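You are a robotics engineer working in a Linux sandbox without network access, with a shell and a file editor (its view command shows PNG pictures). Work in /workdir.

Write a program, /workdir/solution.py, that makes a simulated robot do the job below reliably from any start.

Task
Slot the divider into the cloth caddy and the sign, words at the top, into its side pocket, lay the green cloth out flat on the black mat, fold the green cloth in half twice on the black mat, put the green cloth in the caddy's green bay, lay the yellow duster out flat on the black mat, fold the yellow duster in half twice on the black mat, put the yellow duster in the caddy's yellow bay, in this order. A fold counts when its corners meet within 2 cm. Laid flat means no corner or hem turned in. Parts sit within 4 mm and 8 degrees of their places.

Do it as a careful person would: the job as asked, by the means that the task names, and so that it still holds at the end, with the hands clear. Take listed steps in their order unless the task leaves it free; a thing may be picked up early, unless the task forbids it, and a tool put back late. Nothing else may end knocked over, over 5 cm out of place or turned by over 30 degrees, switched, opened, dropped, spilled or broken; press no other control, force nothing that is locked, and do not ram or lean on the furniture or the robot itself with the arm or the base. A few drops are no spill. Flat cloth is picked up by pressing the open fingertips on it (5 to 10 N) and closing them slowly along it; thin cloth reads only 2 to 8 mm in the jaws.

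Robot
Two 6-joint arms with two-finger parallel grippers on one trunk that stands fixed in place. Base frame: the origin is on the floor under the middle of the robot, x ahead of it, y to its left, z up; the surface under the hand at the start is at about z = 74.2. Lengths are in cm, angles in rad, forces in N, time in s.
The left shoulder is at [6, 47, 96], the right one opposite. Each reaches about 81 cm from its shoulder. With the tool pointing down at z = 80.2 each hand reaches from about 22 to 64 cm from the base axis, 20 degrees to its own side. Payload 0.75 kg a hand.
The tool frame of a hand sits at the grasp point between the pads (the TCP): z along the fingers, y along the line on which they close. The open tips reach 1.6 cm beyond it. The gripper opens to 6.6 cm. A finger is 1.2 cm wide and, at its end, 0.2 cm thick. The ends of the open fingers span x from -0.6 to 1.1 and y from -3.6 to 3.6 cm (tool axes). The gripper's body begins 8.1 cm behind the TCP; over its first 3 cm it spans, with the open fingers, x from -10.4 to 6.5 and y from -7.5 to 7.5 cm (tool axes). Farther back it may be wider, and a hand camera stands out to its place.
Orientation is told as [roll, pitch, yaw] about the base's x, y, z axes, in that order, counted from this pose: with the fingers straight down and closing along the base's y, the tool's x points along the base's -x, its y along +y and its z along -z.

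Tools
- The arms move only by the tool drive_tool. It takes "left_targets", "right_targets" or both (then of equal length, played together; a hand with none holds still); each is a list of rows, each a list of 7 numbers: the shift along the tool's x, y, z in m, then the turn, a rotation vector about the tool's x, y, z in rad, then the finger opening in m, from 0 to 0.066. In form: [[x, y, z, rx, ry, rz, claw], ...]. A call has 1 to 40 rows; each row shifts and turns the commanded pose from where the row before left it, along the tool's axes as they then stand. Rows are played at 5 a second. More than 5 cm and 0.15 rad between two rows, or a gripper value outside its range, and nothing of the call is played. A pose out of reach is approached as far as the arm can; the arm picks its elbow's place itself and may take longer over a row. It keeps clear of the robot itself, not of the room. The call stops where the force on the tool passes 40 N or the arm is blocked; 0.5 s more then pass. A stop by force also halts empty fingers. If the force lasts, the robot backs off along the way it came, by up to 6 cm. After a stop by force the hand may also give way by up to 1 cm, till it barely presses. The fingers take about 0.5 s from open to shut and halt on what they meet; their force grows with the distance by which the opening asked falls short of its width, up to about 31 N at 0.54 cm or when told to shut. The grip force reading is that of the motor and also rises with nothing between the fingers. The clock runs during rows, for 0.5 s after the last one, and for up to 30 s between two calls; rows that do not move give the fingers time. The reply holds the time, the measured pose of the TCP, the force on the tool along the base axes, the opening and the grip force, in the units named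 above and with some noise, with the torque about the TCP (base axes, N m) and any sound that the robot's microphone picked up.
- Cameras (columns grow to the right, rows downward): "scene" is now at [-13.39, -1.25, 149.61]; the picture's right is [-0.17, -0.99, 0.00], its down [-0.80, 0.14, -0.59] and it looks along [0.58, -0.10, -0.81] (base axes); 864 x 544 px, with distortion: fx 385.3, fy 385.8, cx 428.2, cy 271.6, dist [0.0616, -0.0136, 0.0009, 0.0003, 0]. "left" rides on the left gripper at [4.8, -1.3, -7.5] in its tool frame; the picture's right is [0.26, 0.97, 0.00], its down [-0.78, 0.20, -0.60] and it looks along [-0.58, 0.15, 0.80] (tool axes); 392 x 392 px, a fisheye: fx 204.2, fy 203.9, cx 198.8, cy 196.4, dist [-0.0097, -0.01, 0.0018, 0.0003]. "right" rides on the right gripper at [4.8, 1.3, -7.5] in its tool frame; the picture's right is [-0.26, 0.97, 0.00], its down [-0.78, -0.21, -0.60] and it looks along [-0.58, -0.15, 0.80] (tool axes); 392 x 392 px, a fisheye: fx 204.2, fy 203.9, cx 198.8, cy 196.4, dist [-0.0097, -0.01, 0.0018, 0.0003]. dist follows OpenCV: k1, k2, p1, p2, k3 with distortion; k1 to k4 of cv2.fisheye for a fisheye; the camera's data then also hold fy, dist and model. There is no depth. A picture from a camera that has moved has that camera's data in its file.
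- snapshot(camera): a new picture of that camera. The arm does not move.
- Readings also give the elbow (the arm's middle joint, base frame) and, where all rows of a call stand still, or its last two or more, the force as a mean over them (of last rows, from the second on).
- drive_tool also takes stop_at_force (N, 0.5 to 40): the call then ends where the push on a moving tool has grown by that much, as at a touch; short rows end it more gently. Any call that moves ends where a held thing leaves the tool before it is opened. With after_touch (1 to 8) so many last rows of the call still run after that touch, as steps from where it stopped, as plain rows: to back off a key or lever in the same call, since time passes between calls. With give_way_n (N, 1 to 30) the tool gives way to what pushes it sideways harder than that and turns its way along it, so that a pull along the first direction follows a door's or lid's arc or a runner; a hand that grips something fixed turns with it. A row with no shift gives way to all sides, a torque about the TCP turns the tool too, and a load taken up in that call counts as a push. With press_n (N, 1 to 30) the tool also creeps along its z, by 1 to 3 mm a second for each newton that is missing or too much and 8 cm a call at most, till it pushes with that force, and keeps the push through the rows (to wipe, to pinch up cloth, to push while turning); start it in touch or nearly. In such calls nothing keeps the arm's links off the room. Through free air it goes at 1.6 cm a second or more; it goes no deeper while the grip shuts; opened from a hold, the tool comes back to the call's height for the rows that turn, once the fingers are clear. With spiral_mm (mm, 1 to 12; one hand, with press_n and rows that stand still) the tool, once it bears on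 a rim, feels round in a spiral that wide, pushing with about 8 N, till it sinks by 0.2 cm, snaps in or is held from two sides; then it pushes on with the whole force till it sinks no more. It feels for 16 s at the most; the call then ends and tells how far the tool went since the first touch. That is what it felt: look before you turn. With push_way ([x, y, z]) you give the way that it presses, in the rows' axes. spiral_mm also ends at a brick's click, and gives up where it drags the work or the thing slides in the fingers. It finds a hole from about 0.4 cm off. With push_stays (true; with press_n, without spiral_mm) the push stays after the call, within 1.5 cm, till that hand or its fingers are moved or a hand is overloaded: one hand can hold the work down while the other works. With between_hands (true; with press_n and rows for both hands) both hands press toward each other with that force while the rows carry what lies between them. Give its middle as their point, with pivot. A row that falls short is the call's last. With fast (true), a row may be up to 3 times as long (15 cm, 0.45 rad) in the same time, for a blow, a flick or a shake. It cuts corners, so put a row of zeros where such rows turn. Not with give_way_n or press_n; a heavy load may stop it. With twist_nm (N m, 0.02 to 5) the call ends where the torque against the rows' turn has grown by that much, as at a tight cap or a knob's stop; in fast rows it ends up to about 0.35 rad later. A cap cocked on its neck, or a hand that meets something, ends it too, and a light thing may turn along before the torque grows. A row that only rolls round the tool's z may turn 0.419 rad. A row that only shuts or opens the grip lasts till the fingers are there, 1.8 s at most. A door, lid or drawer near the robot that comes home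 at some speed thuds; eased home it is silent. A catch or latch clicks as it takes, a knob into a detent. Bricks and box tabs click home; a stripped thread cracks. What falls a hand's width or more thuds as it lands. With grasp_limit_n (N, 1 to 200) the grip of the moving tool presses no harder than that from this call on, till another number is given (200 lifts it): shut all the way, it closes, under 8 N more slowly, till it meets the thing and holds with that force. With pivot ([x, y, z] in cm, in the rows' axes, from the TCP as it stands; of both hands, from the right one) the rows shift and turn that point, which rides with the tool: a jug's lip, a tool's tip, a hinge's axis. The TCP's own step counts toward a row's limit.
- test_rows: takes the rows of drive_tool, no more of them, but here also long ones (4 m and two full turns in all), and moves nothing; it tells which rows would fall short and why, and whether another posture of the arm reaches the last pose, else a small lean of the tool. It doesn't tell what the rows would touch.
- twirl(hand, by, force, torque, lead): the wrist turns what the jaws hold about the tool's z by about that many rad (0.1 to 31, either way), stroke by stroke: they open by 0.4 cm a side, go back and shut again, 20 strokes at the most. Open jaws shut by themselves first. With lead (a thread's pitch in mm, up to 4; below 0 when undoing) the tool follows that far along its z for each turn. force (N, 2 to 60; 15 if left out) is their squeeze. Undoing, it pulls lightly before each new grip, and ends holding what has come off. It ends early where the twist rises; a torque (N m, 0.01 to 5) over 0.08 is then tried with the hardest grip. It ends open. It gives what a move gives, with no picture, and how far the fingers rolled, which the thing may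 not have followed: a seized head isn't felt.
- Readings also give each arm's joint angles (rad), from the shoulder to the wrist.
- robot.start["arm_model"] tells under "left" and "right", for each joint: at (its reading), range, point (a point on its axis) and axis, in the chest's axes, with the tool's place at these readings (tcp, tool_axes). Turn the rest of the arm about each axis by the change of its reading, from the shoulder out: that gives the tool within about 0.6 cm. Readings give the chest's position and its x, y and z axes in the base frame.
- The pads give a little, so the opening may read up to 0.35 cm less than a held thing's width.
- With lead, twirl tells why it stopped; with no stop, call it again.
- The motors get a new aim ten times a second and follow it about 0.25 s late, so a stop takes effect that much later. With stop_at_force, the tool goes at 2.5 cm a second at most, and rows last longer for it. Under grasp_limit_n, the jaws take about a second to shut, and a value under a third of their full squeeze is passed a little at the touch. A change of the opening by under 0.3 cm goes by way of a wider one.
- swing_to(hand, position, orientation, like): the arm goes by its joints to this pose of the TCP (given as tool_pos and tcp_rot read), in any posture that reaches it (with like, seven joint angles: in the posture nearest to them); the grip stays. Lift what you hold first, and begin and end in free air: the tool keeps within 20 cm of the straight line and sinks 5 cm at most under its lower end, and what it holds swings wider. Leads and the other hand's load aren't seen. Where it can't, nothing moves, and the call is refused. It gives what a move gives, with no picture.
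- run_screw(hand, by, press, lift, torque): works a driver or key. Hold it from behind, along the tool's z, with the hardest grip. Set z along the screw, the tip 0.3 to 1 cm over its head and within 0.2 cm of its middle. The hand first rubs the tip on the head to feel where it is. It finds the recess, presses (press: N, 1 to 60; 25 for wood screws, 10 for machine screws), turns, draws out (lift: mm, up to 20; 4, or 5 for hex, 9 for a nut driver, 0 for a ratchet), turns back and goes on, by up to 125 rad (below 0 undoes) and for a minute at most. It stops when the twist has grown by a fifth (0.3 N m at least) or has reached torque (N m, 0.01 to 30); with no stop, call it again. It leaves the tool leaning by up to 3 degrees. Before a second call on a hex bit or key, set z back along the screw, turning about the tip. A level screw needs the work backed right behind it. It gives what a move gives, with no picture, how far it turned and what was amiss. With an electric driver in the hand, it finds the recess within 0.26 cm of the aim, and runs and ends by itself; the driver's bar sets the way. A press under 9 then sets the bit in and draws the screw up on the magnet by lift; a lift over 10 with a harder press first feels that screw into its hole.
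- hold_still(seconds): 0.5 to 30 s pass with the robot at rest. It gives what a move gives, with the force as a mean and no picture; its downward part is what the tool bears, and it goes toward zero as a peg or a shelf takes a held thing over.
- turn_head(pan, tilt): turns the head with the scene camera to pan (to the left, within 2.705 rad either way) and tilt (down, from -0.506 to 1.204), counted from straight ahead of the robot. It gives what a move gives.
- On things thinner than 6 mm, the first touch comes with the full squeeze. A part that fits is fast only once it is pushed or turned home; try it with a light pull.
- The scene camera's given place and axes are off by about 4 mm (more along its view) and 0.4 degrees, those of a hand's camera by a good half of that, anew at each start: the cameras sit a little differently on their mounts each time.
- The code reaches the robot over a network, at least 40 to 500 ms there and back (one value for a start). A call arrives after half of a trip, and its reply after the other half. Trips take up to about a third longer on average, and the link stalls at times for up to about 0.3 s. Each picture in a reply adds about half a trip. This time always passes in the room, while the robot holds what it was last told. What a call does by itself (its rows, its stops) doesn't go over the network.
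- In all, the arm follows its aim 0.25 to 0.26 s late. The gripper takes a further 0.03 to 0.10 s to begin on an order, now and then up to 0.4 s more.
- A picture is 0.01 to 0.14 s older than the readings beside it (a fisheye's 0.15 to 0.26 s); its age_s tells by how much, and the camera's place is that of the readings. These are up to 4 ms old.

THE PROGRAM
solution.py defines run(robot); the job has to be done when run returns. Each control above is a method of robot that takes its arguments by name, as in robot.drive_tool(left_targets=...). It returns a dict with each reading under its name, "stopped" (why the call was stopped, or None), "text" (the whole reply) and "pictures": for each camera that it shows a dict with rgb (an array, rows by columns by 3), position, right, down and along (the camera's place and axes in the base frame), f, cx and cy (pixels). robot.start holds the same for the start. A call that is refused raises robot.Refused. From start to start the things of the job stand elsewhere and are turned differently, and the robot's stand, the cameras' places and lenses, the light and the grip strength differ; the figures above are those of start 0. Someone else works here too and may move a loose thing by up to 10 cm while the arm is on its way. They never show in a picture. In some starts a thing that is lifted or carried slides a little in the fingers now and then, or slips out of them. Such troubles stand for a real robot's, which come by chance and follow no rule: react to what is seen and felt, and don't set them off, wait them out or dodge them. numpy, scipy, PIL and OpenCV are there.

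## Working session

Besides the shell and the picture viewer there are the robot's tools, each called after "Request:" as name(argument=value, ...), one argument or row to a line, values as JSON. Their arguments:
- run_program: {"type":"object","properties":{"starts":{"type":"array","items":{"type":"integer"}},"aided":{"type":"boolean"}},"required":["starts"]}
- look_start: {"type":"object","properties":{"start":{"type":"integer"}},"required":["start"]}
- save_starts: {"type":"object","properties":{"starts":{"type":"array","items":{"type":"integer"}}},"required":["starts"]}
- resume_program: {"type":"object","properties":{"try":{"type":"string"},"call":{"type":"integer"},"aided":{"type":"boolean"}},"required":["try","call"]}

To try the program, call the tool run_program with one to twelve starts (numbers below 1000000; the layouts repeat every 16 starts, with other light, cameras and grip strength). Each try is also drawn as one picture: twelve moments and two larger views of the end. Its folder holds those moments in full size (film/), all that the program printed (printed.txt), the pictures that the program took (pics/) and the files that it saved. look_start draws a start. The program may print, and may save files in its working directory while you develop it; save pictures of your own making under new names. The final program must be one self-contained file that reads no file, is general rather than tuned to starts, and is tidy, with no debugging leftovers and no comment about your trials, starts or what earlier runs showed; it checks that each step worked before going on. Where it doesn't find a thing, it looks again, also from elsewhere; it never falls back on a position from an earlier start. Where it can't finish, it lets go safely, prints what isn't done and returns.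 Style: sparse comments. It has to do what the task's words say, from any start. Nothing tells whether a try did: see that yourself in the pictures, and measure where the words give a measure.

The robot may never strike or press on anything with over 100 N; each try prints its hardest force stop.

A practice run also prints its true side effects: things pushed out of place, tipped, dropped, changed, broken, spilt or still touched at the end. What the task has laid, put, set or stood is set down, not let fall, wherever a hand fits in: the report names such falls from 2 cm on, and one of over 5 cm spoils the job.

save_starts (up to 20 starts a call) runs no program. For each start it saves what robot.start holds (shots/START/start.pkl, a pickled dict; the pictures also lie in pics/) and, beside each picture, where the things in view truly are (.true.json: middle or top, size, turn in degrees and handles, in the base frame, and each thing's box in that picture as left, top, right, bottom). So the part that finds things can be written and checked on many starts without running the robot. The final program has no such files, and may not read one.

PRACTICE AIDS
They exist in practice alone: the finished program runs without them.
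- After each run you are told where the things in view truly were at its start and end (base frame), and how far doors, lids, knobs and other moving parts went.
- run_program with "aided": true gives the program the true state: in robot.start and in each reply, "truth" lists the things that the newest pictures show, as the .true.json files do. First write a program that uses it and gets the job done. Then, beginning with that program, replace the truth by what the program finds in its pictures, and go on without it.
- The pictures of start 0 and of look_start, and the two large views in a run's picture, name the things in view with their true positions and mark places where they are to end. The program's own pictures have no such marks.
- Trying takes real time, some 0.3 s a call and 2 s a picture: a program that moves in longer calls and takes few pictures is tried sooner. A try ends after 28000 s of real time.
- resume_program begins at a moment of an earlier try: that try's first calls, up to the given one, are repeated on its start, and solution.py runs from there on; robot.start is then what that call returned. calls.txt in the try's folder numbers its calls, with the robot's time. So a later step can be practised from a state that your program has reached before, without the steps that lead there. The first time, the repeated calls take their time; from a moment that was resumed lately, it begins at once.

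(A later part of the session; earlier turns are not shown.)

```bash
cd /workdir && cat src/h_spread.py src/f_outline.py
```

```text
class Spreader:
    """Opens a cloth out: what trails when it is drawn over the mat is always one of its corners or hems."""

    def __init__(self, hands, colour, side, thickness):
        self.hands, self.world, self.rig = hands, hands.world, hands.rig
        self.colour, self.side, self.thickness = colour, side, thickness
        mat = self.world.mat.pos
        self.near = mat[0] - MAT_SIZE[0] / 2 + 2.0
        self.middle = mat[1] + np.clip(-mat[1], -1.5, 1.5)
        self.rng = np.random.default_rng(0)
        self.doubtful, self.stale, self.smoothed, self.crosswise, self.open_corner = [], 0, 0, False, None

    def square(self, outline):
        """The corners of the spread cloth, anticlockwise from the near right one, and by how much each falls short."""
        box = cv2.boxPoints(cv2.minAreaRect(outline.points.astype(np.float32)))
        box = np.array(sorted(box, key=lambda p: angle_of(p - outline.centre)), float)
        sides = np.linalg.norm(box - np.roll(box, 1, 0), axis=1)
        short = -outline.inside(box)
        P('   square', round(outline.area / self.side ** 2, 3), sides[:2], short, self.world.on_mat(outline))
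        spread = outline.area > 0.92 * self.side ** 2 and np.abs(sides - self.side).max() < 1.8 and short.max() < 3
        return (box, short) if spread and self.world.on_mat(outline, 0.5) else (None, None)

    @staticmethod
    def bulge(outline, a, b):
        return np.abs((outline.between(a, b) - a.xy) @ left_of(unit(b.xy - a.xy))).max()

    def hems(self, outline):
        """Pairs of corners that seem to be the ends of one hem, the likeliest first."""
        found = []
        for a, b in product(outline.corners, repeat=2):
            length = norm(a.xy - b.xy) / self.side
            if 0.72 < length < 1.07 and len(outline.between(a, b)) * outline.plan.step < 1.25 * length * self.side:
                nearness = left_of(unit(b.xy - a.xy))[0]
                score = a.quality + b.quality + 0.2 * abs(nearness) - 3 * max(0.97 - length, 0) - 0.15 * self.bulge(outline, a, b)
                score -= 0.5 * sum(norm(c.xy - xy) < 6 for c in (a, b) for xy in self.doubtful)
                if score > 0.3 and (nearness > -0.5 or not self.hands.held):
                    found.append((score + self.rng.uniform(0, 0.1), a, b))
        return sorted(found, key=lambda f: -f[0])

    def hem_pinches(self, outline):
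        hands, rig = self.hands, self.rig
        held, hands.held, pair = hands.held, {}, None
        for score, a, b in self.hems(outline)[:3]:
            P('   hem', round(score, 2), a.xy, b.xy)
            left, right = (a, b) if a.xy[1] > b.xy[1] else (b, a)
            pair = pair or hands.together(hands.edge_pinches(rig.left, outline, left, left is a),
                                          hands.edge_pinches(rig.right, outline, right, right is a))
        hands.held = held
        return pair

    def tip_pinch(self, arm, outline, depth, partner=None):
        """A pinch at the corner that lies farthest by the measure depth."""
        farthest = max((depth(c.xy) for c in outline.corners), default=0)
        found = []
        for corner in outline.corners:
            # seen from the head, raised folds look like corners on the far side
            hidden = max(-corner.inward @ unit(corner.xy), 0) * (outline.area < 0.4 * self.side ** 2 and partner is None)
            cost = 0.4 * (farthest - depth(corner.xy)) - corner.sharpness + hidden + self.rng.uniform(0, 0.2)
            # held exactly on its diagonal, a cloth hides one free corner under the other
            opposite = partner is not None and norm(corner.xy - partner) > self.side + 6.5
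            for ahead in (True, False) if cost < 2 else ():
                options = {"offsets": (5.0, 6.0, 4.0)} if opposite else {}
                for pinch in self.hands.edge_pinches(arm, outline, corner, ahead, **options)[:1]:
                    towards = 0 if partner is None else pinch.along @ unit(partner - pinch.point)
                    found.append((cost + 0.6 * pinch.cost - 0.5 * towards, pinch))
        return min(found, key=lambda f: f[0])[1] if found else None

    def take_one_layer(self, pinches, outline):
        """Where an edge pinch has caught several layers, a light one farther in takes only the top one."""
        hands, again = self.hands, []
        hands.take(pinches, outline, self.colour)
        for p in pinches:
            pose = p.pose.shifted(-2.2 * p.outer * unit(at(p.pose.axes[:, 1], 0.0)) + at(p.along, 0.0) * 1.5)
            if p.arm.width > 0.18 + 1.3 * self.thickness and p.arm.reaches(pose) and hands.room(p.arm, pose) > 0.8:
                again.append(Pinch(p.arm, pose, p.point, 0.0, p.along))
                again[-1].outer, again[-1].offset, again[-1].bite = p.outer, p.offset + 1.5, 5.7
        if again:
            hands.let_go(*(p.arm for p in again))
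            hands.take(again, outline, self.colour, 8.0)

    def any_pinch(self, outline):
        """A pinch somewhere on the cloth, for when no corner can be had."""
        hands, plan = self.hands, outline.plan
        spots = plan.xy[outline.field > min(2.5, 0.6 * outline.field.max())]
        for spot in spots[self.rng.permutation(len(spots))[:25]]:
            for arm, yaw in product(self.rig.arms, (0.0, np.pi / 2)):
                pinches = hands.ridge_pinches(arm, at(spot, SURFACE + 0.9), heading(self.world.caddy.yaw + yaw), 0.0, 5.5)
                if pinches and spot[0] > self.world.edge + 3:
                    return pinches[0]
        raise Mishap("the cloth is out of reach")

    def trail(self, arm):
        """One hand lets the cloth hang free and draws it out along the table."""
        hands, here, x = self.hands, arm.goal, self.near + 7.5
        top = self.side * 1.41
        if arm is self.rig.left:
            first, way = max(self.world.mat.pos[1] - 12, -12), ((0, top), (14, top - 14), (28, 12), (38, 4), (44, 2))
        else:
            first, way = self.world.mat.pos[1] + 10, ((-6, top), (0, top - 10), (-8, 14), (-16, 4), (-19, 2))
        tips = [np.array([x, first + y, SURFACE + z]) for y, z in way]
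        tips = [at(here.tip + share * (tips[0] - here.tip), SURFACE + z) for share, z in ((0.1, 16), (0.5, top - 5))] + tips
        path = [arm.reaching(tips[0], here.facing)]
        path += [arm.reaching(tip, -arm.side * max(abs(arm.bearing(tip)), 0.9), 0.15) for tip in tips[1:]]
        hands.carry({arm: path[:3]}, 20, rest=4)
        hands.carry({arm: path[3:]}, 20)
        self.crosswise = False
        if arm is self.rig.right:
            hands.let_go(arm)

    def spread(self):
        """Both hands let the cloth hang free, pull it taut and draw it onto the mat."""
        hands, arms = self.hands, self.rig.arms
        span = norm(arms[0].goal.tip - arms[1].goal.tip) - 0.3
        hang = np.array([self.near + 6, self.middle, SURFACE + self.side + 3])
        facings = hands.hang(hang, span)
        while span < 1.41 * self.side - 2:
            span += 2.0
            hands.both([hands.pair(hang, span, facings)], 8, rest=1)
            P('   span', round(span, 1), round(hands.span(), 1))
            if span - hands.span() > 0.8:
                break
        span = hands.span() - 0.6
        is_hem = abs(span + sum(p.offset for p in hands.held.values()) - self.side) < 3
        length = np.interp(span, [self.side - 2, 1.41 * self.side - 5], [self.side - 1.5, 0.75 * self.side])
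        # a pinched hem stays turned in unless it leads the way
        leading = np.array([hands.held[arm].outer * arm.goal.axes[0, 1] for arm in arms])
        towards = is_hem and (leading < 0).all()
        if towards:
            end = self.near + 1.5
            way = [(end + x, SURFACE + z, cant) for x, z, cant in (
                (length + 4, length + 2, -1), (length - 1, length - 2, -1), (0.6 * length, 0.58 * length, -1),
                (0.3 * length, 0.22 * length, -0.6), (3, 2.5, 0), (0, 1.2, 0))]
        else:
            end = self.near + length + 0.8
            way = [(x, z, cant * (x < end - 5)) for x, z, cant in hands.over_edge(length, end, 1.2)]
        middle = self.middle - is_hem * (hands.held[arms[0]].offset - hands.held[arms[1]].offset) / 2
        while middle < self.middle + 8 and hands.room(arms[1], hands.pair(at([end, middle], SURFACE), span, facings)[1].opened(4.5)) < 1.0:
            middle += 0.5
        pairs = [hands.pair(np.array([x, middle, z]), span, facings, cant=0.3 * cant) for x, z, cant in way]
        P('   spread', round(span, 1), 'hem', is_hem, 'leading', leading, 'middle', middle)
        hands.both(pairs[:1], 15, rest=3)
        hands.both(pairs[1:], [20] * (len(pairs) - 2) + [10])
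        self.doubtful = [arm.goal.tip[:2] for arm, lead in zip(arms, leading) if (lead < 0) != towards]
        self.crosswise = not is_hem
        if is_hem:
            hands.let_go(*arms)

    def strokes(self, arm, corner, centre):
        """Ways of stroking out over a corner, the best first."""
        for skew in (0.0, 0.3, -0.3, 0.55, -0.55):
            outward = heading(angle_of(corner - centre) + skew)
            start = corner + 1.9 * unit(centre - corner) - 3.0 * outward
            found = []
            for p in self.hands.ridge_pinches(arm, at(start, SURFACE), left_of(outward), 0.0, 0.6):
                end, p.along = p.pose.shifted(at(2.8 * outward, 0.0), 6.2), outward
                if self.hands.room(arm, end) > 0.5 and arm.reaches(end):
                    found.append(p)
            if found:
                break
        return found

    def smooth(self, outline, corners, short):
        for pair in ((3, 0), (2, 1)):
            options = [self.strokes(arm, corners[k], corners.mean(0)) for arm, k in zip(self.rig.arms, pair) if short[k] > X.short]
            pinches = len(options) > 1 and self.hands.together(*options) or [found[0] for found in options if found][:1]
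            P('   smooth', [len(found) for found in options], len(pinches))
            if pinches:
                self.hands.stroke(pinches, outline, self.colour)

    def open_further(self, outline):
        hands, rig, held = self.hands, self.rig, list(self.hands.held)
        share, hint, self.open_corner, self.smoothed = outline.area / self.side ** 2, self.open_corner, None, 0
        self.stale = 0 if share > 0.8 else self.stale
        pinches = self.hem_pinches(outline) if share > 0.48 and len(held) != 1 and self.stale < 2 else None
        if pinches:
            self.stale += 1
            hands.let_go(*held)
            self.take_one_layer(pinches, outline)
            return self.spread()
        if held:
            keeper = min(held[::-1], key=lambda arm: hands.held[arm].offset > 3.5 or not hands.held[arm].outer)
            hold = keeper.goal.tip[:2]
            hands.let_go(*(arm for arm in held if arm is not keeper))
            pinch = self.tip_pinch(rig.other(keeper), outline, (lambda xy: -xy[0]) if self.crosswise else lambda xy: norm(xy - hold), hold)
            if pinch is None or norm(pinch.point - hold) < 14 or len(hands.missed) > 1:
                return hands.let_go(keeper)
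            self.take_one_layer([pinch], outline) if self.crosswise else hands.take([pinch], outline, self.colour)
            return self.spread()
        self.stale = 0
        pinch = len(hands.missed) < 3 and self.tip_pinch(rig.left, outline, lambda xy: 0.0 if hint is None else -norm(xy - hint))
        if pinch and (hint is not None or share > 0.4):
            self.take_one_layer([pinch], outline)
        else:
            pinch = pinch or self.any_pinch(outline)
            hands.take([pinch], outline, self.colour)
        return self.trail(pinch.arm)

    def carry_on(self):
        """After a mishap: a corner that is still held is kept for the next step."""
        hands = self.hands
        try:
            hands.lift_free()
            if len(hands.held) == 1:
                arm, = hands.held
                if arm.goal.tip[2] > SURFACE + 5:
                    hands.stand_by()
                    self.trail(arm)
                return
        except Mishap:
            pass
        hands.recover()

    def work_on(self, outline):
        """Takes the next step towards a flat cloth; gives its corners once it is."""
        corners, short = (None, None) if self.hands.held else self.square(outline)
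        if corners is not None:
            measure(TOP[0], 'flat%d' % self.smoothed, outline); P('M   short', short)
            if short.max() > X.short and self.smoothed < X.smooth:
                self.smoothed += 1
                return self.smooth(outline, corners, short)
            if short.max() < X.accept:
                return corners
        self.open_further(outline)
        return None


class Corner:
    """A convex point of an outline, with the directions of the edges that leave it."""

    def __init__(self, outline, index):
        self.index = index
        lines, bend = [], 0.0
        for way in (1, -1):
            points = outline.stretch(index + 3 * way, index + 15 * way)
            middle = points.mean(0)
            _, spread, axes = np.linalg.svd(points - middle)
            lines.append((middle, axes[0] * np.sign(axes[0] @ (points[-1] - points[0]))))
            bend += spread[1] / np.sqrt(len(points))
        (a, self.ahead), (b, self.behind) = lines
        self.angle = float(np.arccos(np.clip(self.ahead @ self.behind, -1, 1)))
        self.xy = outline.points[index]
        meet = a + self.ahead * np.linalg.lstsq(np.c_[self.ahead, -self.behind], b - a, rcond=None)[0][0]
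        blunt = norm(meet - self.xy)
        if blunt < 0.8:
            self.xy = meet
        self.inward = unit(self.ahead + self.behind)
        self.quality = float(np.exp(-((self.angle - np.pi / 2) / 0.4) ** 2 - (blunt / 0.9) ** 2 - (bend / 0.25) ** 2))
        self.sharpness = float(np.clip((2.2 - outline.wedge(index)) / 0.8, 0, 1))


class Outline:
    """A cloth seen from above; its points run anticlockwise, a grid step apart."""

    def __init__(self, plan, mask, z):
        self.plan, self.mask, self.z = plan, mask, z
        self.area = mask.sum() * plan.step ** 2
        self.centre = plan.xy[mask].mean(0)
        self.field = plan.distance(~mask) - plan.distance(mask)
        rim = max(cv2.findContours(mask.astype(np.uint8), cv2.RETR_EXTERNAL, cv2.CHAIN_APPROX_NONE)[0], key=len)
        points = ndi.gaussian_filter1d(plan.low + rim[:, 0, ::-1] * plan.step, 1.0, axis=0, mode="wrap")
        if cv2.contourArea(points.astype(np.float32), True) < 0:
            points = points[::-1]
        points = np.vstack([points, points[:1]])
        way = np.r_[0, np.cumsum(np.linalg.norm(np.diff(points, axis=0), axis=1))]
        self.points = np.stack([np.interp(np.arange(0, way[-1], plan.step), way, p) for p in points.T], 1)
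        into, onward = self.points - np.roll(self.points, 8, 0), np.roll(self.points, -8, 0) - self.points
        turning = wrap(np.arctan2(onward[:, 1], onward[:, 0]) - np.arctan2(into[:, 1], into[:, 0]))
        peaks = (turning == ndi.maximum_filter1d(turning, 15, mode="wrap")) & (turning > 0.45)
        self.corners = [Corner(self, int(k)) for k in np.flatnonzero(peaks)]

    def stretch(self, first, last):
        way = 1 if last >= first else -1
        return self.points[np.arange(first, last + way, way) % len(self.points)]

    def wedge(self, index):
        a, tip, b = self.points[(index + np.array([-8, 0, 8])) % len(self.points)]
        return float(np.arccos(np.clip(unit(a - tip) @ unit(b - tip), -1, 1)))

    def corner_near(self, xy, within=3.0):
        near = [c for c in self.corners if norm(c.xy - xy) < within]
        return min(near, key=lambda c: norm(c.xy - xy) - 2 * c.sharpness, default=None)

    def between(self, a, b):
        return self.stretch(a.index, a.index + (b.index - a.index) % len(self.points))

    def inside(self, xy):
        """Distance from the rim, negative outside."""
        return self.plan.value(self.field, xy, -9.0)

    def between_rims(self, xy, way):
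        """How far along way from xy the cloth begins and ends, on a few lines side by side."""
        steps = np.arange(-30, 30, 0.1)
        lines = (self.inside(xy + aside * left_of(way) + np.outer(steps, way)).ravel() > 0 for aside in np.arange(-3, 3.1, 1.0))
        return np.array([steps[line][[0, -1]] for line in lines if line.any()])

    def rim(self, xy, inward):
        """Where a line coming inward past xy first meets the cloth."""
        line = xy + np.outer(np.arange(-3.5, 4, 0.1), inward)
        depth = self.inside(line)
        enters = np.flatnonzero((depth[:-1] <= 0) & (depth[1:] > 0))
        return line[enters[0]] + 0.05 * inward if len(enters) else None


def cloth_share(view, colour):
    """For each pixel, how much of it the cloth covers; NaN where the fingers hide the view."""
    rgb = view.rgb.astype(np.float32) * (TABLE_COLOUR / view.balance).astype(np.float32)
    rough = view.classes == colour
    core, rest = morph(rough, cv2.MORPH_ERODE, 1), ~morph(rough, cv2.MORPH_DILATE, 1) & (view.classes > 0)

    def nearby(where):
        weight = cv2.GaussianBlur(where.astype(np.float32), (0, 0), 1.5)[..., None]
        return cv2.GaussianBlur(rgb * where[..., None], (0, 0), 1.5) / np.maximum(weight, 1e-4), weight[..., 0] > 0.01

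    (cloth, has_cloth), (ground, has_ground) = nearby(core), nearby(rest)
    share = ((rgb - ground) * (cloth - ground)).sum(-1) / np.maximum(((cloth - ground) ** 2).sum(-1), 1)
    share = np.where(has_cloth & has_ground & ~core & ~rest, np.clip(share, 0, 1), rough)
    return np.where(view.classes > 0, share, np.nan).astype(np.float32)
```

```bash
cd /workdir && cat dev/p_s.py; cat dev/q.sh dev/r.sh b.sh; cat dev/p_x.py dev/p_h.py; ls runs | tail -30; cat shots/0/pics/000_scene.true.json 2>/dev/null | head -100
```

```text
X.b=3.2; X.g=4.5; X.c0=0.12; X.force=14; X.inset=1.5; X.c1=0.08; X.f1=8; X.anchor=0; X.over=1.0; X.xf=31.5; X.vis=0
def zs(f,tag):
    f.world.overview(); f.world.last=None; c=my_corners(f.world,f.colour)
    P('M  ',tag,ROBOT[0].n,'w',[a.width for a in f.rig.arms],np.round(c-[0,0,74.2],1).tolist(),'tips',[np.round(a.pose.tip-[0,0,74.2],1).tolist() for a in f.rig.arms]); return c
def shot(f,arm,tag):
    v=f.world.view(arm.name); c=v.project(arm.read.tip).astype(int); save(tag,cv2.resize(v.rgb[c[1]-90:c[1]+70,c[0]-80:c[0]+80][::-1,::-1],(320,320),interpolation=cv2.INTER_CUBIC))
def end_pinches(self,outline):
    hands,corners=self.hands,self.box(outline); found=[]
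    for arm,(a,b) in zip(self.rig.arms,(corners[[3,0]],corners[[2,1]])):
        along=unit(left_of(corners[3]-corners[2])); along*=np.sign(along[0]); outward=-arm.side*left_of(along)
        line=a-outward*(X.b-X.g/2); depth=np.median(outline.between_rims(a-5*outward,along),0)
        opts=[]
        for hand,x,leans in ((arm,X.inset,(0.55,0.6)),(self.rig.other(arm),depth[1]-2.3,(-0.24,-0.3))):
            tip=at(line+x*along,SURFACE+self.thickness*(1+(X.b>X.g)))
            opts.append([Pinch(hand,pose,tip[:2],16,along,cost) for cost,pose in hands.fitting(hand,tip,angle_of(along),X.g,arm.side*X.c0,leans)])
        pair=hands.together(*opts,2.7)
        P('M   options',[len(o) for o in opts],bool(pair),line)
        if pair: found.append((pair,a,outward))
    return found[0]
def fold_s(self,outline):
    hands,rig=self.hands,self.rig; t=self.thickness; length=self.side-X.b
    pinches,corner,outward=end_pinches(self,outline); near,far=pinches; arms=[p.arm for p in pinches]
    hands.hover({near.arm: near.pose.shifted(at(-2.9 * near.along, HOVER)), far.arm: far.pose.raised(HOVER)})
    c0=zs(self,'start'); held=np.argsort([norm(q[:2]-corner) for q in c0])
    hands.reach_for(pinches,outline,self.colour,True); shot(self,near.arm,'touch')
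    inner=near.arm.pose.tip[:2]-outward*X.g/2; rel=c0[held[:2],:2].mean(0)-inner; P('M   true bite',rel@outward,'inset',-rel@near.along)
    way={a:at(outward,0.0)*X.anchor/2 for a in arms}
    hands.grasped(pinches,hands.rub(arms,np.r_[np.linspace(X.g,0,int(2*X.g)+2),0,0],X.force,way)); shot(self,near.arm,'nip'); zs(self,'nip')
    start = level((near.pose.tip + far.pose.tip) / 2, near.pose.tip[2], angle_of(near.along))
    holds = {p.arm: start.inverse() @ tips_at(p.pose.tip,turn(at(near.along,0.0)*-near.arm.side*X.c0)@p.pose.axes) for p in pinches}
    yaw=-near.arm.side*np.pi/2
    def carried(frames): return {arm:[(frame@hold).opened(0.0) for frame in frames] for arm,hold in holds.items()}
    def frame(x,y,z,cant,dyaw=0.0): return Pose([x,y,SURFACE+z],turn(UP*dyaw)@turn([0,cant,0])@turn(UP*yaw))
    edge=self.world.edge; far_x=X.xf+0.75*length
    for y,cant in product((0,1,2,3,5),(0.3,0.2,0.1,0.0,-0.1)):
        y=-y*near.arm.side
        fr=[frame(edge-3.5,y,length+3,0.2),frame(edge-3.5,y,0.5*length,0.4),frame(edge+5,y,9,0.45),frame(far_x-8,y,10,0.3),frame(far_x,y,10,cant)]
        if all(a.reaches(*p[-2:],slack=0.3) for a,p in carried(fr).items()): break
    P('M   bar',cant,y,[[round(a.slack(q),1) for q in p] for a,p in carried(fr).items()])
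    way=fr[0].pos-start.pos
    turning=[level(start.pos+s*way,start.pos[2]+z*way[2],start.yaw+k*(yaw-start.yaw)) for s,z,k in ((0.03,0.25,0.0),(0.12,0.5,0.15),(0.25,0.75,0.35),(0.45,0.95,0.55),(0.7,1,0.8))]
    hands.carry(carried([*turning,fr[0]]),14,rest=3); DBG_note(self,'hang2'); zs(self,'hang')
    hands.carry(carried(fr[1:]),12,rest=1)
    hands.carry(carried([frame(X.xf+15,y,11,0.0)]),10,rest=1); DBG_note(self,'half'); c=zs(self,'half')
    target=c[held[2:],:2].mean(0)
    dyaw=0.0; span=norm(near.pose.tip-far.pose.tip)
    end=target+[rel@outward+0.1,near.arm.side*(rel@near.along-span/2)]
    z=4*t
    fr=[frame(end[0]+dx,end[1],zz,cant) for dx,zz,cant in ((7,9,-0.05),(3,5.5,-0.08),(0.5,z+2,-0.05),(0,z+1.0,X.c1))]
    hands.carry(carried(fr),10,rest=1); rig.settle(*arms,within=0.12,rounds=3,weights=(1,1,0.4)); shot(self,near.arm,'over'); zs(self,'over')
    hands.carry(carried([frame(end[0],end[1],z-0.4,X.c1)]),4); hands.held.clear()
    gs=np.r_[0,0,np.linspace(0,X.b+X.over,9),X.b+X.over]
    if X.f1: hands.rub(arms,np.minimum(gs,OPEN),X.f1,{a:np.array([-0.5,0,0.5*X.c1]) for a in arms})
    else: rig.move({a:a.goal.shifted(np.array([-0.5,0,0.5*X.c1])*gs[-1],gs[-1]) for a in arms},10,grip_speed=4)
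    shot(self,near.arm,'open'); zs(self,'open')
    hands.insist({a:a.goal.raised(5.0) for a in arms},8); shot(self,near.arm,'up'); zs(self,'up')
    self.spine=heading(0.0)
@guarded
def run(robot):
    variant(); f=restore(); TOP[0]=f; h=f.hands; colour=f.colour
    o=h.look(colour,0.15+f.thickness); measure(f,'f1',o)
    fold_s(f,o)
    o=h.look(colour,0.15+2*f.thickness); measure(f,'f2',o); f.from_above(o.centre-[3,0],SURFACE+3*f.thickness)
cd /workdir; date; for r in $(ls runs | tail -$1); do echo == $r; grep '^M \|Error\|^   !\|pinched\|Mishap' runs/$r/log.txt | sed 's/  */ /g'| cut -c1-200; grep -sh 'hang2\|hang3' runs/$r/rec.jsonl | cut -c1-230; done; python dev/m.py $(ls runs | tail -$1 | paste -sd,) "${2:-d*peek*.png}" ${3:-4} ${4:-1.2}
cd /workdir; N=${1:-$(ls runs | tail -1 | cut -c1-3)}
for r in runs/${N}_*; do echo "== ${r#runs/} seat-tries $(grep -c SEAT $r/log.txt) looks $(grep -c ^LOOK $r/log.txt) alerts $(grep -c '^   !' $r/log.txt)"; grep "^M \|Error\|Trouble:" $r/log.txt | sed 's/^M //; s/  */ /g; s/\[ /[/g; s/ \]/]/g' | cut -c1-170; done
#!/bin/bash
cd /workdir; cat src/[a-y]_*.py dev/dbg.py dev/$1.py > solution.py; python -m py_compile solution.py && python dev/lint.py solution.py && echo BUILT $(date)
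@guarded
def run(robot):
    rig=Rig(robot); w=World(rig); rig.park(); w.survey(); w.calibrate(); f=Fitter(w); f.place(f.divider); f.place(f.sign)
    h=Hands(w); cloth(h,GREEN); cloth(h,YELLOW)
@guarded
def run(robot):
    rig=Rig(robot); w=World(rig); rig.park(); w.survey(); w.calibrate(); f=Fitter(w); f.place(f.divider); f.place(f.sign)
    cloth(Hands(w),(GREEN,YELLOW)[START%2])
048_start68
049_start60
050_start74
050_start75
050_start76
050_start77
050_start78
050_start79
050_start80
050_start81
050_start82
050_start83
050_start84
050_start85
051_start68
052_start60
053_start68
054_start68
055_start60
056_start68
057_start60
058_start68
059_start60
060_start68
061_start60
062_start68
063_start60
064_start68
065_start60
066_start68
{"time_s": 0.0, "things": [{"name": "red divider", "centre": [49.1, -4.4, 76.7], "size": [17.8, 1.2, 5.0], "yaw": -99.0, "tilt": 0, "foot_top_z": [74.2, 79.2], "box": [359, 233, 433, 250]}, {"name": "white sign", "centre": [39.9, -11.1, 77.7], "size": [5.0, 1.2, 7.0], "yaw": -113.0, "tilt": 0, "foot_top_z": [74.2, 81.2], "box": [419, 252, 442, 277]}, {"name": "green cloth", "centre": [36.3, 24.5, 76.8], "corners": [[31.8, 15.7, 74.4], [40.7, 14.4, 74.3], [39.5, 33.0, 74.5], [33.6, 32.9, 74.7]], "top_z": 82.6, "own_corners": [[39.5, 33.0, 74.5], [32.6, 26.1, 74.3], [31.8, 15.7, 74.4], [36.8, 34.6, 78.0]], "lies_open": 0.19, "box": [220, 279, 323, 326]}, {"name": "black mat", "top": [47.7, -6.5, 74.2], "size": [37.0, 39.0], "yaw": -90.0}, {"name": "caddy's green bay", "top": [38.4, -36.0, 74.4], "size": [17.4, 17.4], "yaw": -90.0}, {"name": "yellow duster", "centre": [56.7, 24.0, 75.5], "corners": [[46.9, 28.6, 75.7], [52.0, 14.5, 74.8], [65.5, 27.3, 74.3], [52.8, 35.1, 74.2]], "top_z": 78.7, "own_corners": [[58.2, 31.0, 74.1], [60.7, 19.9,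 74.1], [59.5, 19.0, 77.2], [52.8, 35.1, 74.2]], "lies_open": 0.31, "box": [235, 213, 321, 272]}, {"name": "caddy's yellow bay", "top": [57.6, -36.0, 74.4], "size": [17.4, 17.4], "yaw": -90.0}, {"name": "cloth caddy", "centre": [48.0, -37.0, 76.0], "size": [20.6, 37.6, 4.0], "yaw": -90.0, "tilt": 0, "foot_top_z": [74.0, 78.0], "box": [470, 173, 589, 302]}]}
```

```bash
cd /workdir && grep -h "^M . f2 \|^M . stow\|^M . f1" runs/050_*/log.txt | sed 's/  */ /g; s/\[ /[/g' | cut -c1-150; for r in 056_start68 057_start60 058_start68 059_start60 060_start68 061_start60; do echo == $r; grep '^M' runs/$r/log.txt | sed 's/  */ /g' | cut -c1-210 | grep -v "options\|bar"; done | head -60
```

```text
M g f1 200 t376 WORST 1.7 [-0.6 -0.4 1.1] [-0.1 -0.2 1.7] box [15.2 28.3] at [-16.2 2.2]
M g f2 220 t418 XY 3.3 3d 3.4 [-1.7 -1.2 0.5] [-1.8 -2.8 0.7] [-1. -1.7 2.6] box [15.9 16. ] at [-16. 7.9]
M g f2 227 t431 XY 3.3 3d 3.4 [-1.7 -1.2 0.5] [-1.8 -2.8 0.7] [-1. -1.7 2.6] box [15.8 16. ] at [-16. 7.9]
M g f2 234 t443 XY 3.3 3d 3.4 [-1.7 -1.2 0.5] [-1.8 -2.8 0.7] [-1. -1.7 2.6] box [15.8 16. ] at [-16. 7.9]
M g stow 251 t475 XY 2.2 3d 3.0 [-0.6 1.5 0.9] [-2.1 0.6 0.9] [-1.4 0.3 2.6] box [14.4 15.2] at [3.1 6.7]
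M g stow 253 t478 XY 2.2 3d 3.0 [-0.6 1.5 0.9] [-2.1 0.6 0.9] [-1.4 0.3 2.6] box None at [3.1 6.7]
M g f1 235 t421 WORST 1.2 [0.9 0.6 0.6] [-0.9 0.6 0.1] box [14.9 28.6] at [-16.7 2.2]
M g f2 259 t465 XY 2.2 3d 2.2 [-0.8 0.1 0.5] [0.9 1.2 1.3] [-0.7 -0.3 1.6] box [15. 15.3] at [-16.1 7.8]
M g stow 277 t498 XY 2.8 3d 2.8 [0.2 0.4 0.9] [0.9 -1.1 1.5] [-1.2 0.8 1.7] box [15. 15.6] at [2.5 7.4]
M g stow 279 t502 XY 2.8 3d 2.8 [0.2 0.4 0.9] [0.9 -1.1 1.5] [-1.2 0.8 1.7] box None at [2.5 7.4]
M y f1 171 t312 WORST 0.8 [0.2 0.3 0.3] [0.6 0.3 0.5] box [14.4 28.1] at [-16.2 0.6]
M y f2 196 t369 XY 3.4 3d 3.4 [2. -2.8 0.1] [0.2 -2.2 0.4] [1.3 -1.6 0.4] box [14.8 15.5] at [-15.5 -5. ]
M y f2 201 t377 XY 3.4 3d 3.4 [2. -2.8 0.1] [0.2 -2.2 0.4] [1.3 -1.6 0.4] box [14.8 15.5] at [-15.5 -5. ]
M y f2 206 t385 XY 3.4 3d 3.4 [2. -2.8 0.1] [0.2 -2.2 0.4] [1.3 -1.6 0.4] box [14.8 15.5] at [-15.5 -5. ]
M y f2 211 t392 XY 3.4 3d 3.4 [2. -2.8 0.1] [0.2 -2.2 0.4] [1.3 -1.6 0.4] box [14.8 15.5] at [-15.5 -5. ]
M g f1 212 t381 WORST 0.6 [-0.2 0. 0.6] [-0.2 0.1 0.5] box [15.1 28.2] at [-17.1 1.5]
M g f2 237 t433 XY 4.6 3d 4.6 [1.4 0.6 0.3] [-1.2 -1. 0.3] [-1.4 -3.1 0.6] box [15.6 15.8] at [-17.3 6.8]
M g stow 256 t467 XY 4.9 3d 5.1 [-3.2 2.9 0.3] [-3. 2.8 0.9] [-3.7 3.2 1.3] box [14.6 15.9] at [3.1 7. ]
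M g f1 186 t296 WORST 1.1 [-0.8 -0.1 0.8] [-0.5 0.1 0.6] box [14.9 28.3] at [-16.8 2. ]
M g f2 208 t342 XY 3.5 3d 3.6 [-2.2 -2.1 1. ] [0.1 -1.3 1.4] [0.6 0. 2. ] box [14.6 16.8] at [-16.7 7. ]
M g stow 226 t373 XY 2.7 3d 4.2 [-1.3 -0.9 2.1] [0. -1.2 2.3] [-2.4 0. 3.4] box [13.4 14.9] at [-0.3 8.2]
M g f1 181 t387 WORST 1.2 [-0.4 -0.3 1.1] [-0.4 -0.3 0.8] box [14.6 28.2] at [-17.1 0.6]
M g f2 204 t437 XY 2.6 3d 2.8 [-1.4 1.2 0.9] [-0.6 2.5 1.2] [-0.2 1.4 2.2] box [15.8 16.1] at [-17. -4.6]
M g stow 223 t477 XY 3.1 3d 3.2 [-1. 1.2 0.9] [-1. -0.9 1.1] [-0.4 -1.8 1.8] box [15. 16.5] at [-8.3 3.5]
M y f1 243 t448 WORST 1.6 [0.7 0.6 1.3] [-0.2 0.5 0.5] box [14.2 28.2] at [-16.2 1.7]
M y f2 266 t497 XY 1.4 3d 2.0 [1. -0.4 0.7] [-0.4 -0.3 1.3] [1. -0.1 1.7] box [14.2 15.1] at [-15.5 -3.8]
M y f2 271 t504 XY 1.4 3d 2.0 [1. -0.4 0.7] [-0.4 -0.3 1.3] [1. -0.1 1.7] box [14.2 15. ] at [-15.5 -3.8]
M y f2 276 t511 XY 1.4 3d 2.0 [1. -0.4 0.7] [-0.4 -0.3 1.3] [1. -0.1 1.7] box [14.2 15.1] at [-15.5 -3.8]
M y f2 281 t518 XY 1.4 3d 2.0 [1. -0.4 0.7] [-0.4 -0.3 1.3] [1. -0.1 1.7] box [14.2 15.1] at [-15.5 -3.8]
M g f1 173 t317 WORST 1.2 [-0.2 0.2 1.2] [-0.3 0.5 0.5] box [14.8 28.3] at [-16.7 2.4]
M g f2 201 t368 XY 25.0 3d 25.1 [-1.1 24.9 0. ] [-0.3 0.5 0.5] [-1.3 25. 1.2] box [14.8 25.3] at [-16.8 2.1]
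== 056_start68
M VARIANT 036_start68 200
M rim left -0.24999999999999828
M rim right -0.4499999999999998
M down [('l', [-1.5, -0.0], 5.0, [[0.4, 0.3], [0.1, 1.0]]), ('r', [-1.5, 0.2], 5.03, [[0.4, 0.3], [0.2, 0.9]])]
M s0 [('l', [-1.0, 0.0], 4.95, [[0.4, 0.3], [0.1, 1.0]]), ('r', [-1.4, 0.2], 5.2, [[0.4, 0.3], [0.2, 0.9]])]
M s1 [('l', [0.8, 0.3], 5.0, [[1.3, 0.3], [0.9, 1.3]]), ('r', [1.0, 0.9], 5.05, [[0.9, 0.3], [1.0, 1.5]])]
M s2 [('l', [1.9, 2.1], 5.0, [[2.1, 3.0], [2.0, 4.3]]), ('r', [2.0, 2.1], 5.05, [[0.4, 0.3], [1.9, 3.6]])]
M s3 [('l', [3.2, 1.4], 5.0, [[4.2, 2.3], [5.5, 3.1]]), ('r', [3.2, 1.1], 5.05, [[0.4, 0.3], [3.0, 1.7]])]
M s4 [('l', [3.6, 1.6], 0.17, [[3.7, 1.6], [3.7, 1.6]]), ('r', [3.2, 1.1], 0.55, [[-0.7, 0.3], [2.8, 2.0]])]
M up [('l', [3.3, 5.1], 0.17, [[0.9, 1.0], [3.4, 5.2]]), ('r', [3.1, 5.0], 0.53, [[-1.0, 0.3], [2.7, 5.8]])]
== 057_start60
M VARIANT 034_start60 329
M rim left -0.550000000000003
M rim right -0.04999999999999785
M down [('l', [-1.5, 0.2], 5.01, [[0.4, 0.1], [0.1, 1.0]]), ('r', [-1.4, 0.1], 5.05, [[0.0, 0.1], [-0.4, 0.5]])]
M s0 [('l', [-0.8, 0.2], 5.03, [[0.4, 0.1], [0.1, 1.0]]), ('r', [-0.8, 0.0], 5.22, [[0.0, 0.1], [-0.4, 0.5]])]
M s1 [('l', [1.3, 0.8], 5.01, [[1.2, 0.4], [1.1, 1.0]]), ('r', [1.4, 0.7], 5.04, [[0.8, 1.0], [1.1, 1.7]])]
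M s2 [('l', [2.2, 1.9], 5.01, [[0.8, 0.1], [2.3, 3.0]]), ('r', [2.2, 1.5], 5.04, [[2.4, 2.6], [2.0, 2.8]])]
M s3 [('l', [3.5, 1.2], 5.01, [[0.7, 0.1], [3.0, 2.9]]), ('r', [3.4, 0.6], 5.04, [[3.5, 2.2], [3.0, 1.9]])]
M s4 [('l', [3.7, 1.3], 0.18, [[1.0, 0.1], [2.1, 2.9]]), ('r', [3.5, 0.6], 0.34, [[3.1, 1.1], [3.0, 1.9]])]
M up [('l', [3.4, 4.7], 0.18, [[0.3, 0.1], [1.9, 6.4]]), ('r', [3.3, 4.4], 0.34, [[2.9, 4.9], [2.9, 5.8]])]
== 058_start68
M VARIANT 036_start68 200
M rim left -0.24999999999999828
M rim right -0.4499999999999998
M down [('l', [-1.5, -0.0], 5.0, [[0.4, 0.3], [0.1, 1.0]]), ('r', [-1.5, 0.3], 4.95, [[0.4, 0.3], [0.2, 0.9]])]
M slide [('l', [-0.7, 0.1], 5.0, [[0.4, 0.3], [0.1, 1.0]]), ('r', [-1.3, 0.2], 5.22, [[0.4, 0.3], [0.2, 0.9]])]
M F [array([-10.5, 20.4, 10.9]), array([-22. , -14.2, 22.8])] dict_values([2.1, 2.1])
M slide [('l', [-0.2, 0.3], 5.0, [[0.4, 0.3], [0.1, 1.0]]), ('r', [-1.0, 0.5], 5.3, [[0.4, 0.3], [0.2, 0.9]])]
M F [array([ 1. , -1.8, 0. ]), array([1.3, 0.3, 0.6])] dict_values([3.4, 4.0])
M slide [('l', [1.7, 0.4], 5.0, [[2.4, 0.3], [1.8, 1.2]]), ('r', [2.9, 0.3], 5.0, [[3.7, 0.3], [2.9, 0.9]])]
M F [array([-3.5, 6.9, 2.1]), array([-3.1, -2.2, 2.9])] dict_values([4.2, 5.6])
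M s1 [('l', [1.0, 1.1], 5.0, [[0.7, 0.3], [1.0, 1.9]]), ('r', [0.9, 0.9], 5.0, [[1.0, 0.3], [0.7, 1.5]])]
M s2 [('l', [1.7, 2.0], 5.0, [[0.7, 0.3], [1.6, 3.1]]), ('r', [1.7, 1.8], 5.0, [[1.7, 1.3], [1.6, 4.0]])]
M s3 [('l', [1.9, 2.4], 0.25, [[0.7, 0.3], [1.3, 3.5]]), ('r', [1.6, 1.8], 0.65, [[1.8, 1.2], [0.2, 4.6]])]
M up [('l', [1.7, 5.9], 0.25, [[-0.0, 0.3], [1.1, 7.1]]), ('r', [1.5, 5.8], 0.65, [[1.7, 5.1], [0.1, 8.5]])]
== 059_start60
M VARIANT 034_start60 329
M rim left -0.550000000000003
M rim right -0.04999999999999785
M down [('l', [-1.4, 0.2], 4.96, [[0.4, 0.1], [0.1, 1.0]]), ('r', [-0.8, 1.0], 5.04, [[0.1, 0.1], [-0.4, 0.5]])]
M slide [('l', [-0.4, 0.3], 5.01, [[0.4, 0.1], [0.1, 1.0]]), ('r', [-0.2, 1.3], 5.04, [[0.1, 0.1], [-0.4, 0.5]])]
M F [array([-5.9, 14.6, -3.6]), array([ -0.4, -12.2, 8.2])] dict_values([2.0, 1.4])
M slide [('l', [0.6, 0.4], 5.01, [[1.0, 0.3], [0.5, 0.8]]), ('r', [0.8, 1.3], 5.04, [[0.2, 0.1], [-0.1, 0.8]])]
M F [array([-7.6, 14.5, -4.1]), array([ 0.6, -11.3, 8.5])] dict_values([3.0, 2.2])
M s1 [('l', [1.2, 0.5], 5.01, [[1.4, 0.3], [1.1, 1.1]]), ('r', [1.7, 1.3], 5.04, [[-0.0, 0.2], [0.4, 1.1]])]
M s2 [('l', [2.0, 1.3], 5.01, [[0.9, 0.1], [1.5, 2.0]]), ('r', [2.5, 2.3], 5.04, [[-0.0, 0.1], [-0.2, 1.1]])]
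M s3 [('l', [2.3, 2.0], 0.21, [[0.8, 0.2], [1.3, 3.6]]), ('r', [3.1, 2.7], 0.0, [[-0.0, 0.1], [-0.2, 1.1]])]
M up [('l', [2.0, 5.5], 0.21, [[0.6, 0.1], [1.0, 7.2]]), ('r', [2.7, 6.3], 0.0, [[-0.0, 0.1], [-0.5, 1.1]])]
== 060_start68
M VARIANT 036_start68 200 drag=4
M g f1 201 t326 WORST 0.8 [-0.3 -0.3 0.7] [-0.2 -0.1 0.6] box [15.2 28.1] at [-16. -1.6]
== 061_start60
M VARIANT 034_start60 329 drag=7
M y f1 330 t632 WORST 1.9 [-0.3 1.1 0.9] [-0.5 1.8 0.4] box [14.2 28.1] at [-13.2 2.9]
M start 331 w 4.49 [[34.4, 8.9, 0.1], [34.1, 10.0, 1.0], [34.3, -16.2, 0.5], [34.8, -18.0, 0.1]] tip [36.8, -36.1, 18.9]
M nip 345 w 0.17 [[34.4, 8.0, 0.1], [34.1, 9.0, 0.9], [34.6, -17.1, 1.3], [34.9, -18.7, 0.1]] tip [42.1, -16.6, 2.6]
M drag 348 w 0.15 [[36.2, 1.9, 0.1], [35.2, 1.7, 0.8], [35.6, -25.2, 2.6], [31.0, -23.4, 0.1]] tip [42.1, -24.0, 6.0]
M top 351 w 0.14 [[36.2, 1.9, 0.1], [35.2, 1.7, 0.8], [38.9, -5.0, 3.1], [30.2, -13.8, 0.1]] tip [42.3, -7.6, 7.8]
```

```bash
cd /workdir && cat src/d_world.py; grep '^M' runs/066_start68/log.txt | sed 's/  */ /g' | cut -c1-250
```

```text
MAT_SIZE = (39.0, 37.0)
TRAY_SIZE = (37.64, 18.64, 4.0)
TRAY_FLOOR = 0.2
BAY_SIZE = 17.4
BAY_OFFSET = {GREEN: -9.6, YELLOW: 9.62}
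LABEL_SIZE = (3.96, 10.97)
POCKET, POCKET_SIZE = np.array([0, -10.31, 1.4]), (5.76, 2.0, 2.8)
FINGER = ((1.9, -0.9, 0.9, 0.5), (-2.5, -1.3, 1.5, 2.6), (-3.5, -1.5, 2.3, 4.5), (-6, -2.2, 2.3, 5), (-9, -2.5, 2.0, 5))


class Trouble(Exception):
    pass


def blobs(mask, least):
    """Connected regions of at least so many pixels, largest first."""
    count, labels, stats, _ = cv2.connectedComponentsWithStats(mask.astype(np.uint8), connectivity=4)
    order = 1 + np.argsort(-stats[1:, cv2.CC_STAT_AREA])
    return [labels == k for k in order[:12] if stats[k, cv2.CC_STAT_AREA] >= least]


def disc(radius):
    return cv2.getStructuringElement(cv2.MORPH_ELLIPSE, (2 * int(radius) + 1,) * 2)


def morph(mask, operation, radius):
    return cv2.morphologyEx(mask.astype(np.uint8), operation, disc(radius)) > 0


def finger_mask(view, tool, width):
    mask = np.zeros(view.rgb.shape[:2], np.uint8)
    for side in (-1, 1):
        rings = np.array([[[x, side * (width / 2 + y), z] for x, y in ((x0, -0.15), (x1, -0.15), (x1, y1), (x0, y1))]
                          for z, x0, x1, y1 in FINGER])
        for a, b in zip(rings, rings[1:]):
            for t in np.arange(4) / 4:
                corners = np.vstack([a + (b - a) * t, a + (b - a) * (t + 0.25)])
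                cv2.fillConvexPoly(mask, cv2.convexHull(view.project(tool @ corners).astype(np.int32)), 1)
    rows, columns = np.indices(mask.shape)
    return (mask > 0) | (np.hypot(columns - view.centre[0], rows - view.centre[1]) > view.focal[0]) | (
        rows > view.centre[1] + 0.75 * view.focal[1])


class Plan:
    """A top-down grid over the table."""

    def __init__(self, low, high, step):
        self.low, self.step = np.array(low, float), step
        self.xy = np.stack(np.meshgrid(*(np.arange(a, b, step) for a, b in zip(low, high)), indexing="ij"), -1)

    def classes(self, view, z):
        pixels = view.project(at(self.xy, z)).astype(np.float32)
        return cv2.remap(view.classes, pixels, None, cv2.INTER_NEAREST, borderMode=cv2.BORDER_CONSTANT)

    def cell(self, xy):
        return (np.asarray(xy)[..., :2] - self.low) / self.step

    def value(self, grid, xy, outside=0.0):
        return sample(grid.astype(np.float32), self.cell(xy)[..., ::-1], outside)

    def fill(self, polygon):
        mask = np.zeros(self.xy.shape[:2], np.uint8)
        cv2.fillPoly(mask, [np.round(self.cell(polygon)[:, ::-1] * 8).astype(np.int32)], 1, shift=3)
        return mask > 0

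    def distance(self, mask):
        return cv2.distanceTransform((~mask).astype(np.uint8), cv2.DIST_L2, 5) * self.step


def rectangle(pose, size, margin=0.0):
    return (pose @ at(np.array([[-1, -1], [1, -1], [1, 1], [-1, 1]]) * (np.array(size[:2]) / 2 + margin), 0.0))[:, :2]


def box_distance(points, pose, size):
    beyond = np.abs(pose.inverse() @ points) - np.asarray(size) / 2
    return float((np.linalg.norm(np.maximum(beyond, 0), axis=-1) + np.minimum(beyond.max(-1), 0)).min())


def planar(pose, x):
    return pose.twisted(np.r_[x[0], x[1], 0, 0, 0, x[2]])


def mat_edges():
    return Edges.rectangle(np.zeros(3), MAT_SIZE, DARK, TABLE, 0.7)


def caddy_edges(eye):
    labels = [Edges.rectangle([x, 0, 0.26], LABEL_SIZE, colour, WHITE, 0.5) for colour, x in BAY_OFFSET.items()]
    return Edges(Edges.silhouette(np.array([0, 0, 1.82]), TRAY_SIZE, eye, WHITE, TABLE | DARK, 0.6, foot=0.05),
                 Edges.silhouette(POCKET, POCKET_SIZE, eye, WHITE, TABLE, 0.4, foot=0.05), *labels)


class World:
    """Cameras and the things that stay: table, mat and caddy."""

    def __init__(self, rig):
        self.rig, self.robot = rig, rig.robot
        self.plan = Plan((12, -85), (92, 85), 0.25)
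        self.balance = {}
        self.head_error = np.zeros(6)
        self.mat = self.caddy = self.table = self.edge = self.gaze = None
        self.fitted = []

    def view(self, camera):
        view = View(self.robot.snapshot(camera=camera)["pictures"][camera])
        colour = table_colour(view.rgb)
        self.balance[camera] = self.balance.get(camera, TABLE_COLOUR) if colour is None else colour
        view.balance = self.balance[camera]
        view.classes = classify(view.rgb, view.balance)
        return view

    def overview(self):
        view = self.view("scene")
        view.pos, view.axes = view.pos + self.head_error[:3], turn(self.head_error[3:]) @ view.axes
        return view

    def landmarks(self, eye):
        parts = [(mat_edges(), self.mat), (caddy_edges(self.caddy.inverse() @ eye), self.caddy)]
        parts += [(plate.edges(self.caddy @ plate.seat, eye, 0.6), self.caddy @ plate.seat) for plate in self.fitted[:1]]
        return Edges(*(edges.moved(pose.pos, pose.axes) for edges, pose in parts))

    def caddy_gap(self, points):
        """Clearance of points from the caddy's walls and its pocket."""
        x, y, z = TRAY_SIZE
        walls = [((0, k * (y / 2 - 0.3)), (x, 0.6, z)) for k in (-1, 1)] + [((k * (x / 2 - 0.3), 0), (0.6, y, z)) for k in (-1, 1)]
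        gaps = [box_distance(points, self.caddy @ level(xy, 1.8, 0.0), size) for xy, size in walls]
        return min(gaps + [box_distance(points, self.caddy @ Pose(POCKET), POCKET_SIZE)])

    def bay(self, colour):
        return self.caddy @ Pose([BAY_OFFSET[colour], 0, TRAY_FLOOR])

    def on_mat(self, outline, margin=0.0):
        return (np.abs(self.mat.inverse() @ at(outline.points, SURFACE))[:, :2] < np.array(MAT_SIZE) / 2 + margin).all()

    def glance(self, pan, tilt):
        self.rig.note(self.robot.turn_head(pan=self.gaze[0] + pan, tilt=min(self.gaze[1] + tilt, 1.2)))

    def survey(self):
        for self.gaze in ((0.0, 0.9), (0.0, 1.05), (0.3, 0.85), (-0.3, 0.85)):
            self.glance(0.0, 0.0)
            if self.find_fixtures(self.view("scene")):
                return
        raise Trouble("the mat and the caddy were not found")

    def find_fixtures(self, view):
        plan = self.plan
        classes = plan.classes(view, SURFACE)
        blue = blobs(morph(classes == TABLE, cv2.MORPH_OPEN, 2), 1500)
        if not blue:
            return False
        top = cv2.boxPoints(cv2.minAreaRect(plan.xy[np.any(blue, 0)].astype(np.float32)))
        self.table = plan.fill(top)
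        self.edge = plan.xy[self.table & (np.abs(plan.xy[..., 1]) < 15), 0].min()
        dark = blobs(morph(morph(self.table & (classes == DARK), cv2.MORPH_CLOSE, 2), cv2.MORPH_OPEN, 4), 9000)
        caddy = self.spot_caddy(view)
        if not dark or caddy is None:
            return False
        centre, _, degrees = cv2.minAreaRect(plan.xy[dark[0]].astype(np.float32))
        mat = level(centre, SURFACE, caddy.yaw + wrap(np.radians(degrees) - caddy.yaw, np.pi / 2))
        x, fitted, _ = fit_edges(view, lambda x: mat_edges(), lambda x: lambda p: view.project(planar(mat, x) @ p),
                                 np.zeros(3), [1, 1, 0.05], (8, 4, 2))
        mat, own = planar(mat, x), (mat_edges(), caddy_edges(caddy.inverse() @ view.pos))

        def projector(x):
            # the caddy's points are told from the mat's by their height
            return lambda p: view.project(np.where(p[:, 2:] < -50, planar(mat, x[6:9]) @ (p + 100 * UP), planar(caddy, x[9:]) @ p),
                                          view.pos + x[:3], turn(x[3:6]) @ view.axes)

        both = Edges(own[0].moved(-100 * UP, np.eye(3)), own[1])
        x, fitted, _ = fit_edges(view, lambda x: both, projector, np.zeros(12),
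                                 np.r_[[0.8] * 3, [0.012] * 3, [3, 3, 0.1] * 2], (4, 3, 2, 2))
        self.head_error, self.mat, self.caddy = x[:6], planar(mat, x[6:9]), planar(caddy, x[9:])
        return fitted > 0.5 * len(both.points)

    def spot_caddy(self, view):
        plan = self.plan
        white = blobs(morph(self.table & (plan.classes(view, SURFACE + 2) == WHITE), cv2.MORPH_OPEN, 1), 3000)
        classes = plan.classes(view, SURFACE + TRAY_FLOOR)
        for region in white:
            inside = plan.fill(cv2.convexHull(plan.xy[region].astype(np.float32))[:, 0])
            labels = [blobs(inside & (classes == colour), 200) for colour in (GREEN, YELLOW)]
            if all(labels):
                green, yellow = (plan.xy[found[0]].mean(0) for found in labels)
                return level((green + yellow) / 2, SURFACE, angle_of(yellow - green))
        return None

    def track_caddy(self, view):
        """Follows the caddy in an overview, in case it was moved."""
        edges = caddy_edges(self.caddy.inverse() @ view.pos)
        best = None
        for guess in (self.caddy, self.spot_caddy(view)):
            if guess is not None:
                x, fitted, _ = fit_edges(view, lambda x: edges, lambda x: lambda p: view.project(planar(guess, x) @ p),
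                                         np.zeros(3), [2, 2, 0.1], (8, 4, 2, 2))
                if best is None or fitted > best[0] + 10:
                    best = fitted, planar(guess, x)
        change = self.caddy.twist_to(best[1])
        if best[0] > 70 and (norm(change[:3]) > 0.25 or abs(change[5]) > 0.012):
            self.caddy = best[1]

    def close_up(self, arm, rough=False, learn=True):
        """A picture from a hand, placed by the mat and the caddy where they show."""
        view = self.view(arm.name)
        view.unmasked = view.classes.copy()
        view.classes[finger_mask(view, arm.read, arm.width)] = 0
        mount = arm.read.inverse() @ Pose(view.pos, view.axes)
        basis = arm.error_basis(arm.read)
        expected = basis @ arm.offsets

        def camera(x):
            return arm.read.twisted(x) @ mount

        def projector(x):
            lens = camera(x)
            return lambda p: view.project(p, lens.pos, lens.axes)

        edges = self.landmarks(camera(expected).pos)
        spread, reaches = ([1.5] * 3 + [0.12] * 3, (32, 20, 12, 6, 3, 2, 2)) if rough else ([1.0] * 3 + [0.04] * 3, (9, 5, 3, 2, 2))
        x, view.fitted, covariance = fit_edges(view, lambda x: edges, projector, expected, spread, reaches)
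        view.surprise = x - expected
        plausible = rough or (norm(view.surprise[:3]) < 1.0 and norm(view.surprise[3:]) < 0.05)
        if view.fitted < (90 if rough else 40) or not plausible:
            x, view.fitted = expected, 0
        elif learn and view.fitted >= 90:
            arm.learn(x, covariance / 12)
        lens = camera(x)
        view.pos, view.axes = lens.pos, lens.axes
        view.tool = arm.pose.twisted(x - basis @ arm.offsets)
        return view

    def calibrate(self):
        rig, mat = self.rig, self.mat.pos
        for arm in rig.arms:
            inward = -arm.side * np.pi / 2
            stations = [(mat[0] - 12, 12, 21, 0.6, 0.15), (mat[0] - 12, 13, 14, 1.0, 0.0), (mat[0] + 4, 19, 15, 0.9, 0.3),
                        (mat[0] - 9, 6, 15, 0.55, 0.4), (mat[0] - 10, 16, 16, 0.15, 0.0)]
            seen = 0
            for x, aside, height, facing, lean in stations:
                pose = Pose([x, mat[1] + arm.side * aside, SURFACE + height], hand_axes(facing * inward, lean), OPEN)
                while not arm.reaches(pose, slack=0.5):
                    pose = pose.shifted(unit(at(arm.shoulder - pose.pos, 0.0)))
                rig.move({arm: pose}, rest=1)
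                seen += self.close_up(arm, rough=seen < 3).fitted > 0
            rig.park(arm)
            if seen < 2:
                raise Trouble(f"the {arm.name} hand's camera did not find the mat")
M VARIANT 036_start68 200
M g f1 201 t326 WORST 0.8 [-0.3 -0.3 0.7] [-0.2 -0.1 0.6] box [15.2 28.1] at [-16. -1.6]
M box [[ 46.35 -21.73]
M cant 0.35 [-0.34 -0.11 -0.93]
M spine 209 w [4.5, 0.53] [[0.0, 0.0, 0.0], [0.0, 0.0, 0.0], [-0.1, -0.1, 0.0], [0.0, -0.1, 0.0]] tips [[4.3, 29.6, 20.2], [11.1, -26.0, 2.6]]
M h6 217 w [6.6, 0.53] [[-0.3, -0.6, 0.0], [-0.2, -0.6, 0.0], [1.0, -0.9, 0.0], [1.1, -0.9, 0.0]] tips [[2.6, -24.6, 9.9], [11.2, -25.9, 5.3]]
M h8 223 w [6.6, 0.53] [[-0.3, -0.8, 0.0], [-0.2, -0.9, 0.0], [1.2, -1.1, 0.0], [1.3, -1.1, 0.0]] tips [[2.6, -24.6, 9.9], [11.2, -26.0, 5.5]]
M h10 227 w [6.6, 0.53] [[-0.1, -3.6, 0.0], [0.0, -3.7, 0.0], [4.8, -3.6, 0.1], [4.4, -3.6, 0.1]] tips [[2.5, -24.6, 9.9], [11.0, -26.2, 9.8]]
M h12 231 w [6.6, 0.53] [[0.0, -5.2, 0.0], [0.2, -5.2, 0.0], [7.8, -4.3, 0.8], [6.1, -4.6, 1.4]] tips [[2.5, -24.6, 9.9], [11.0, -26.1, 11.8]]
```

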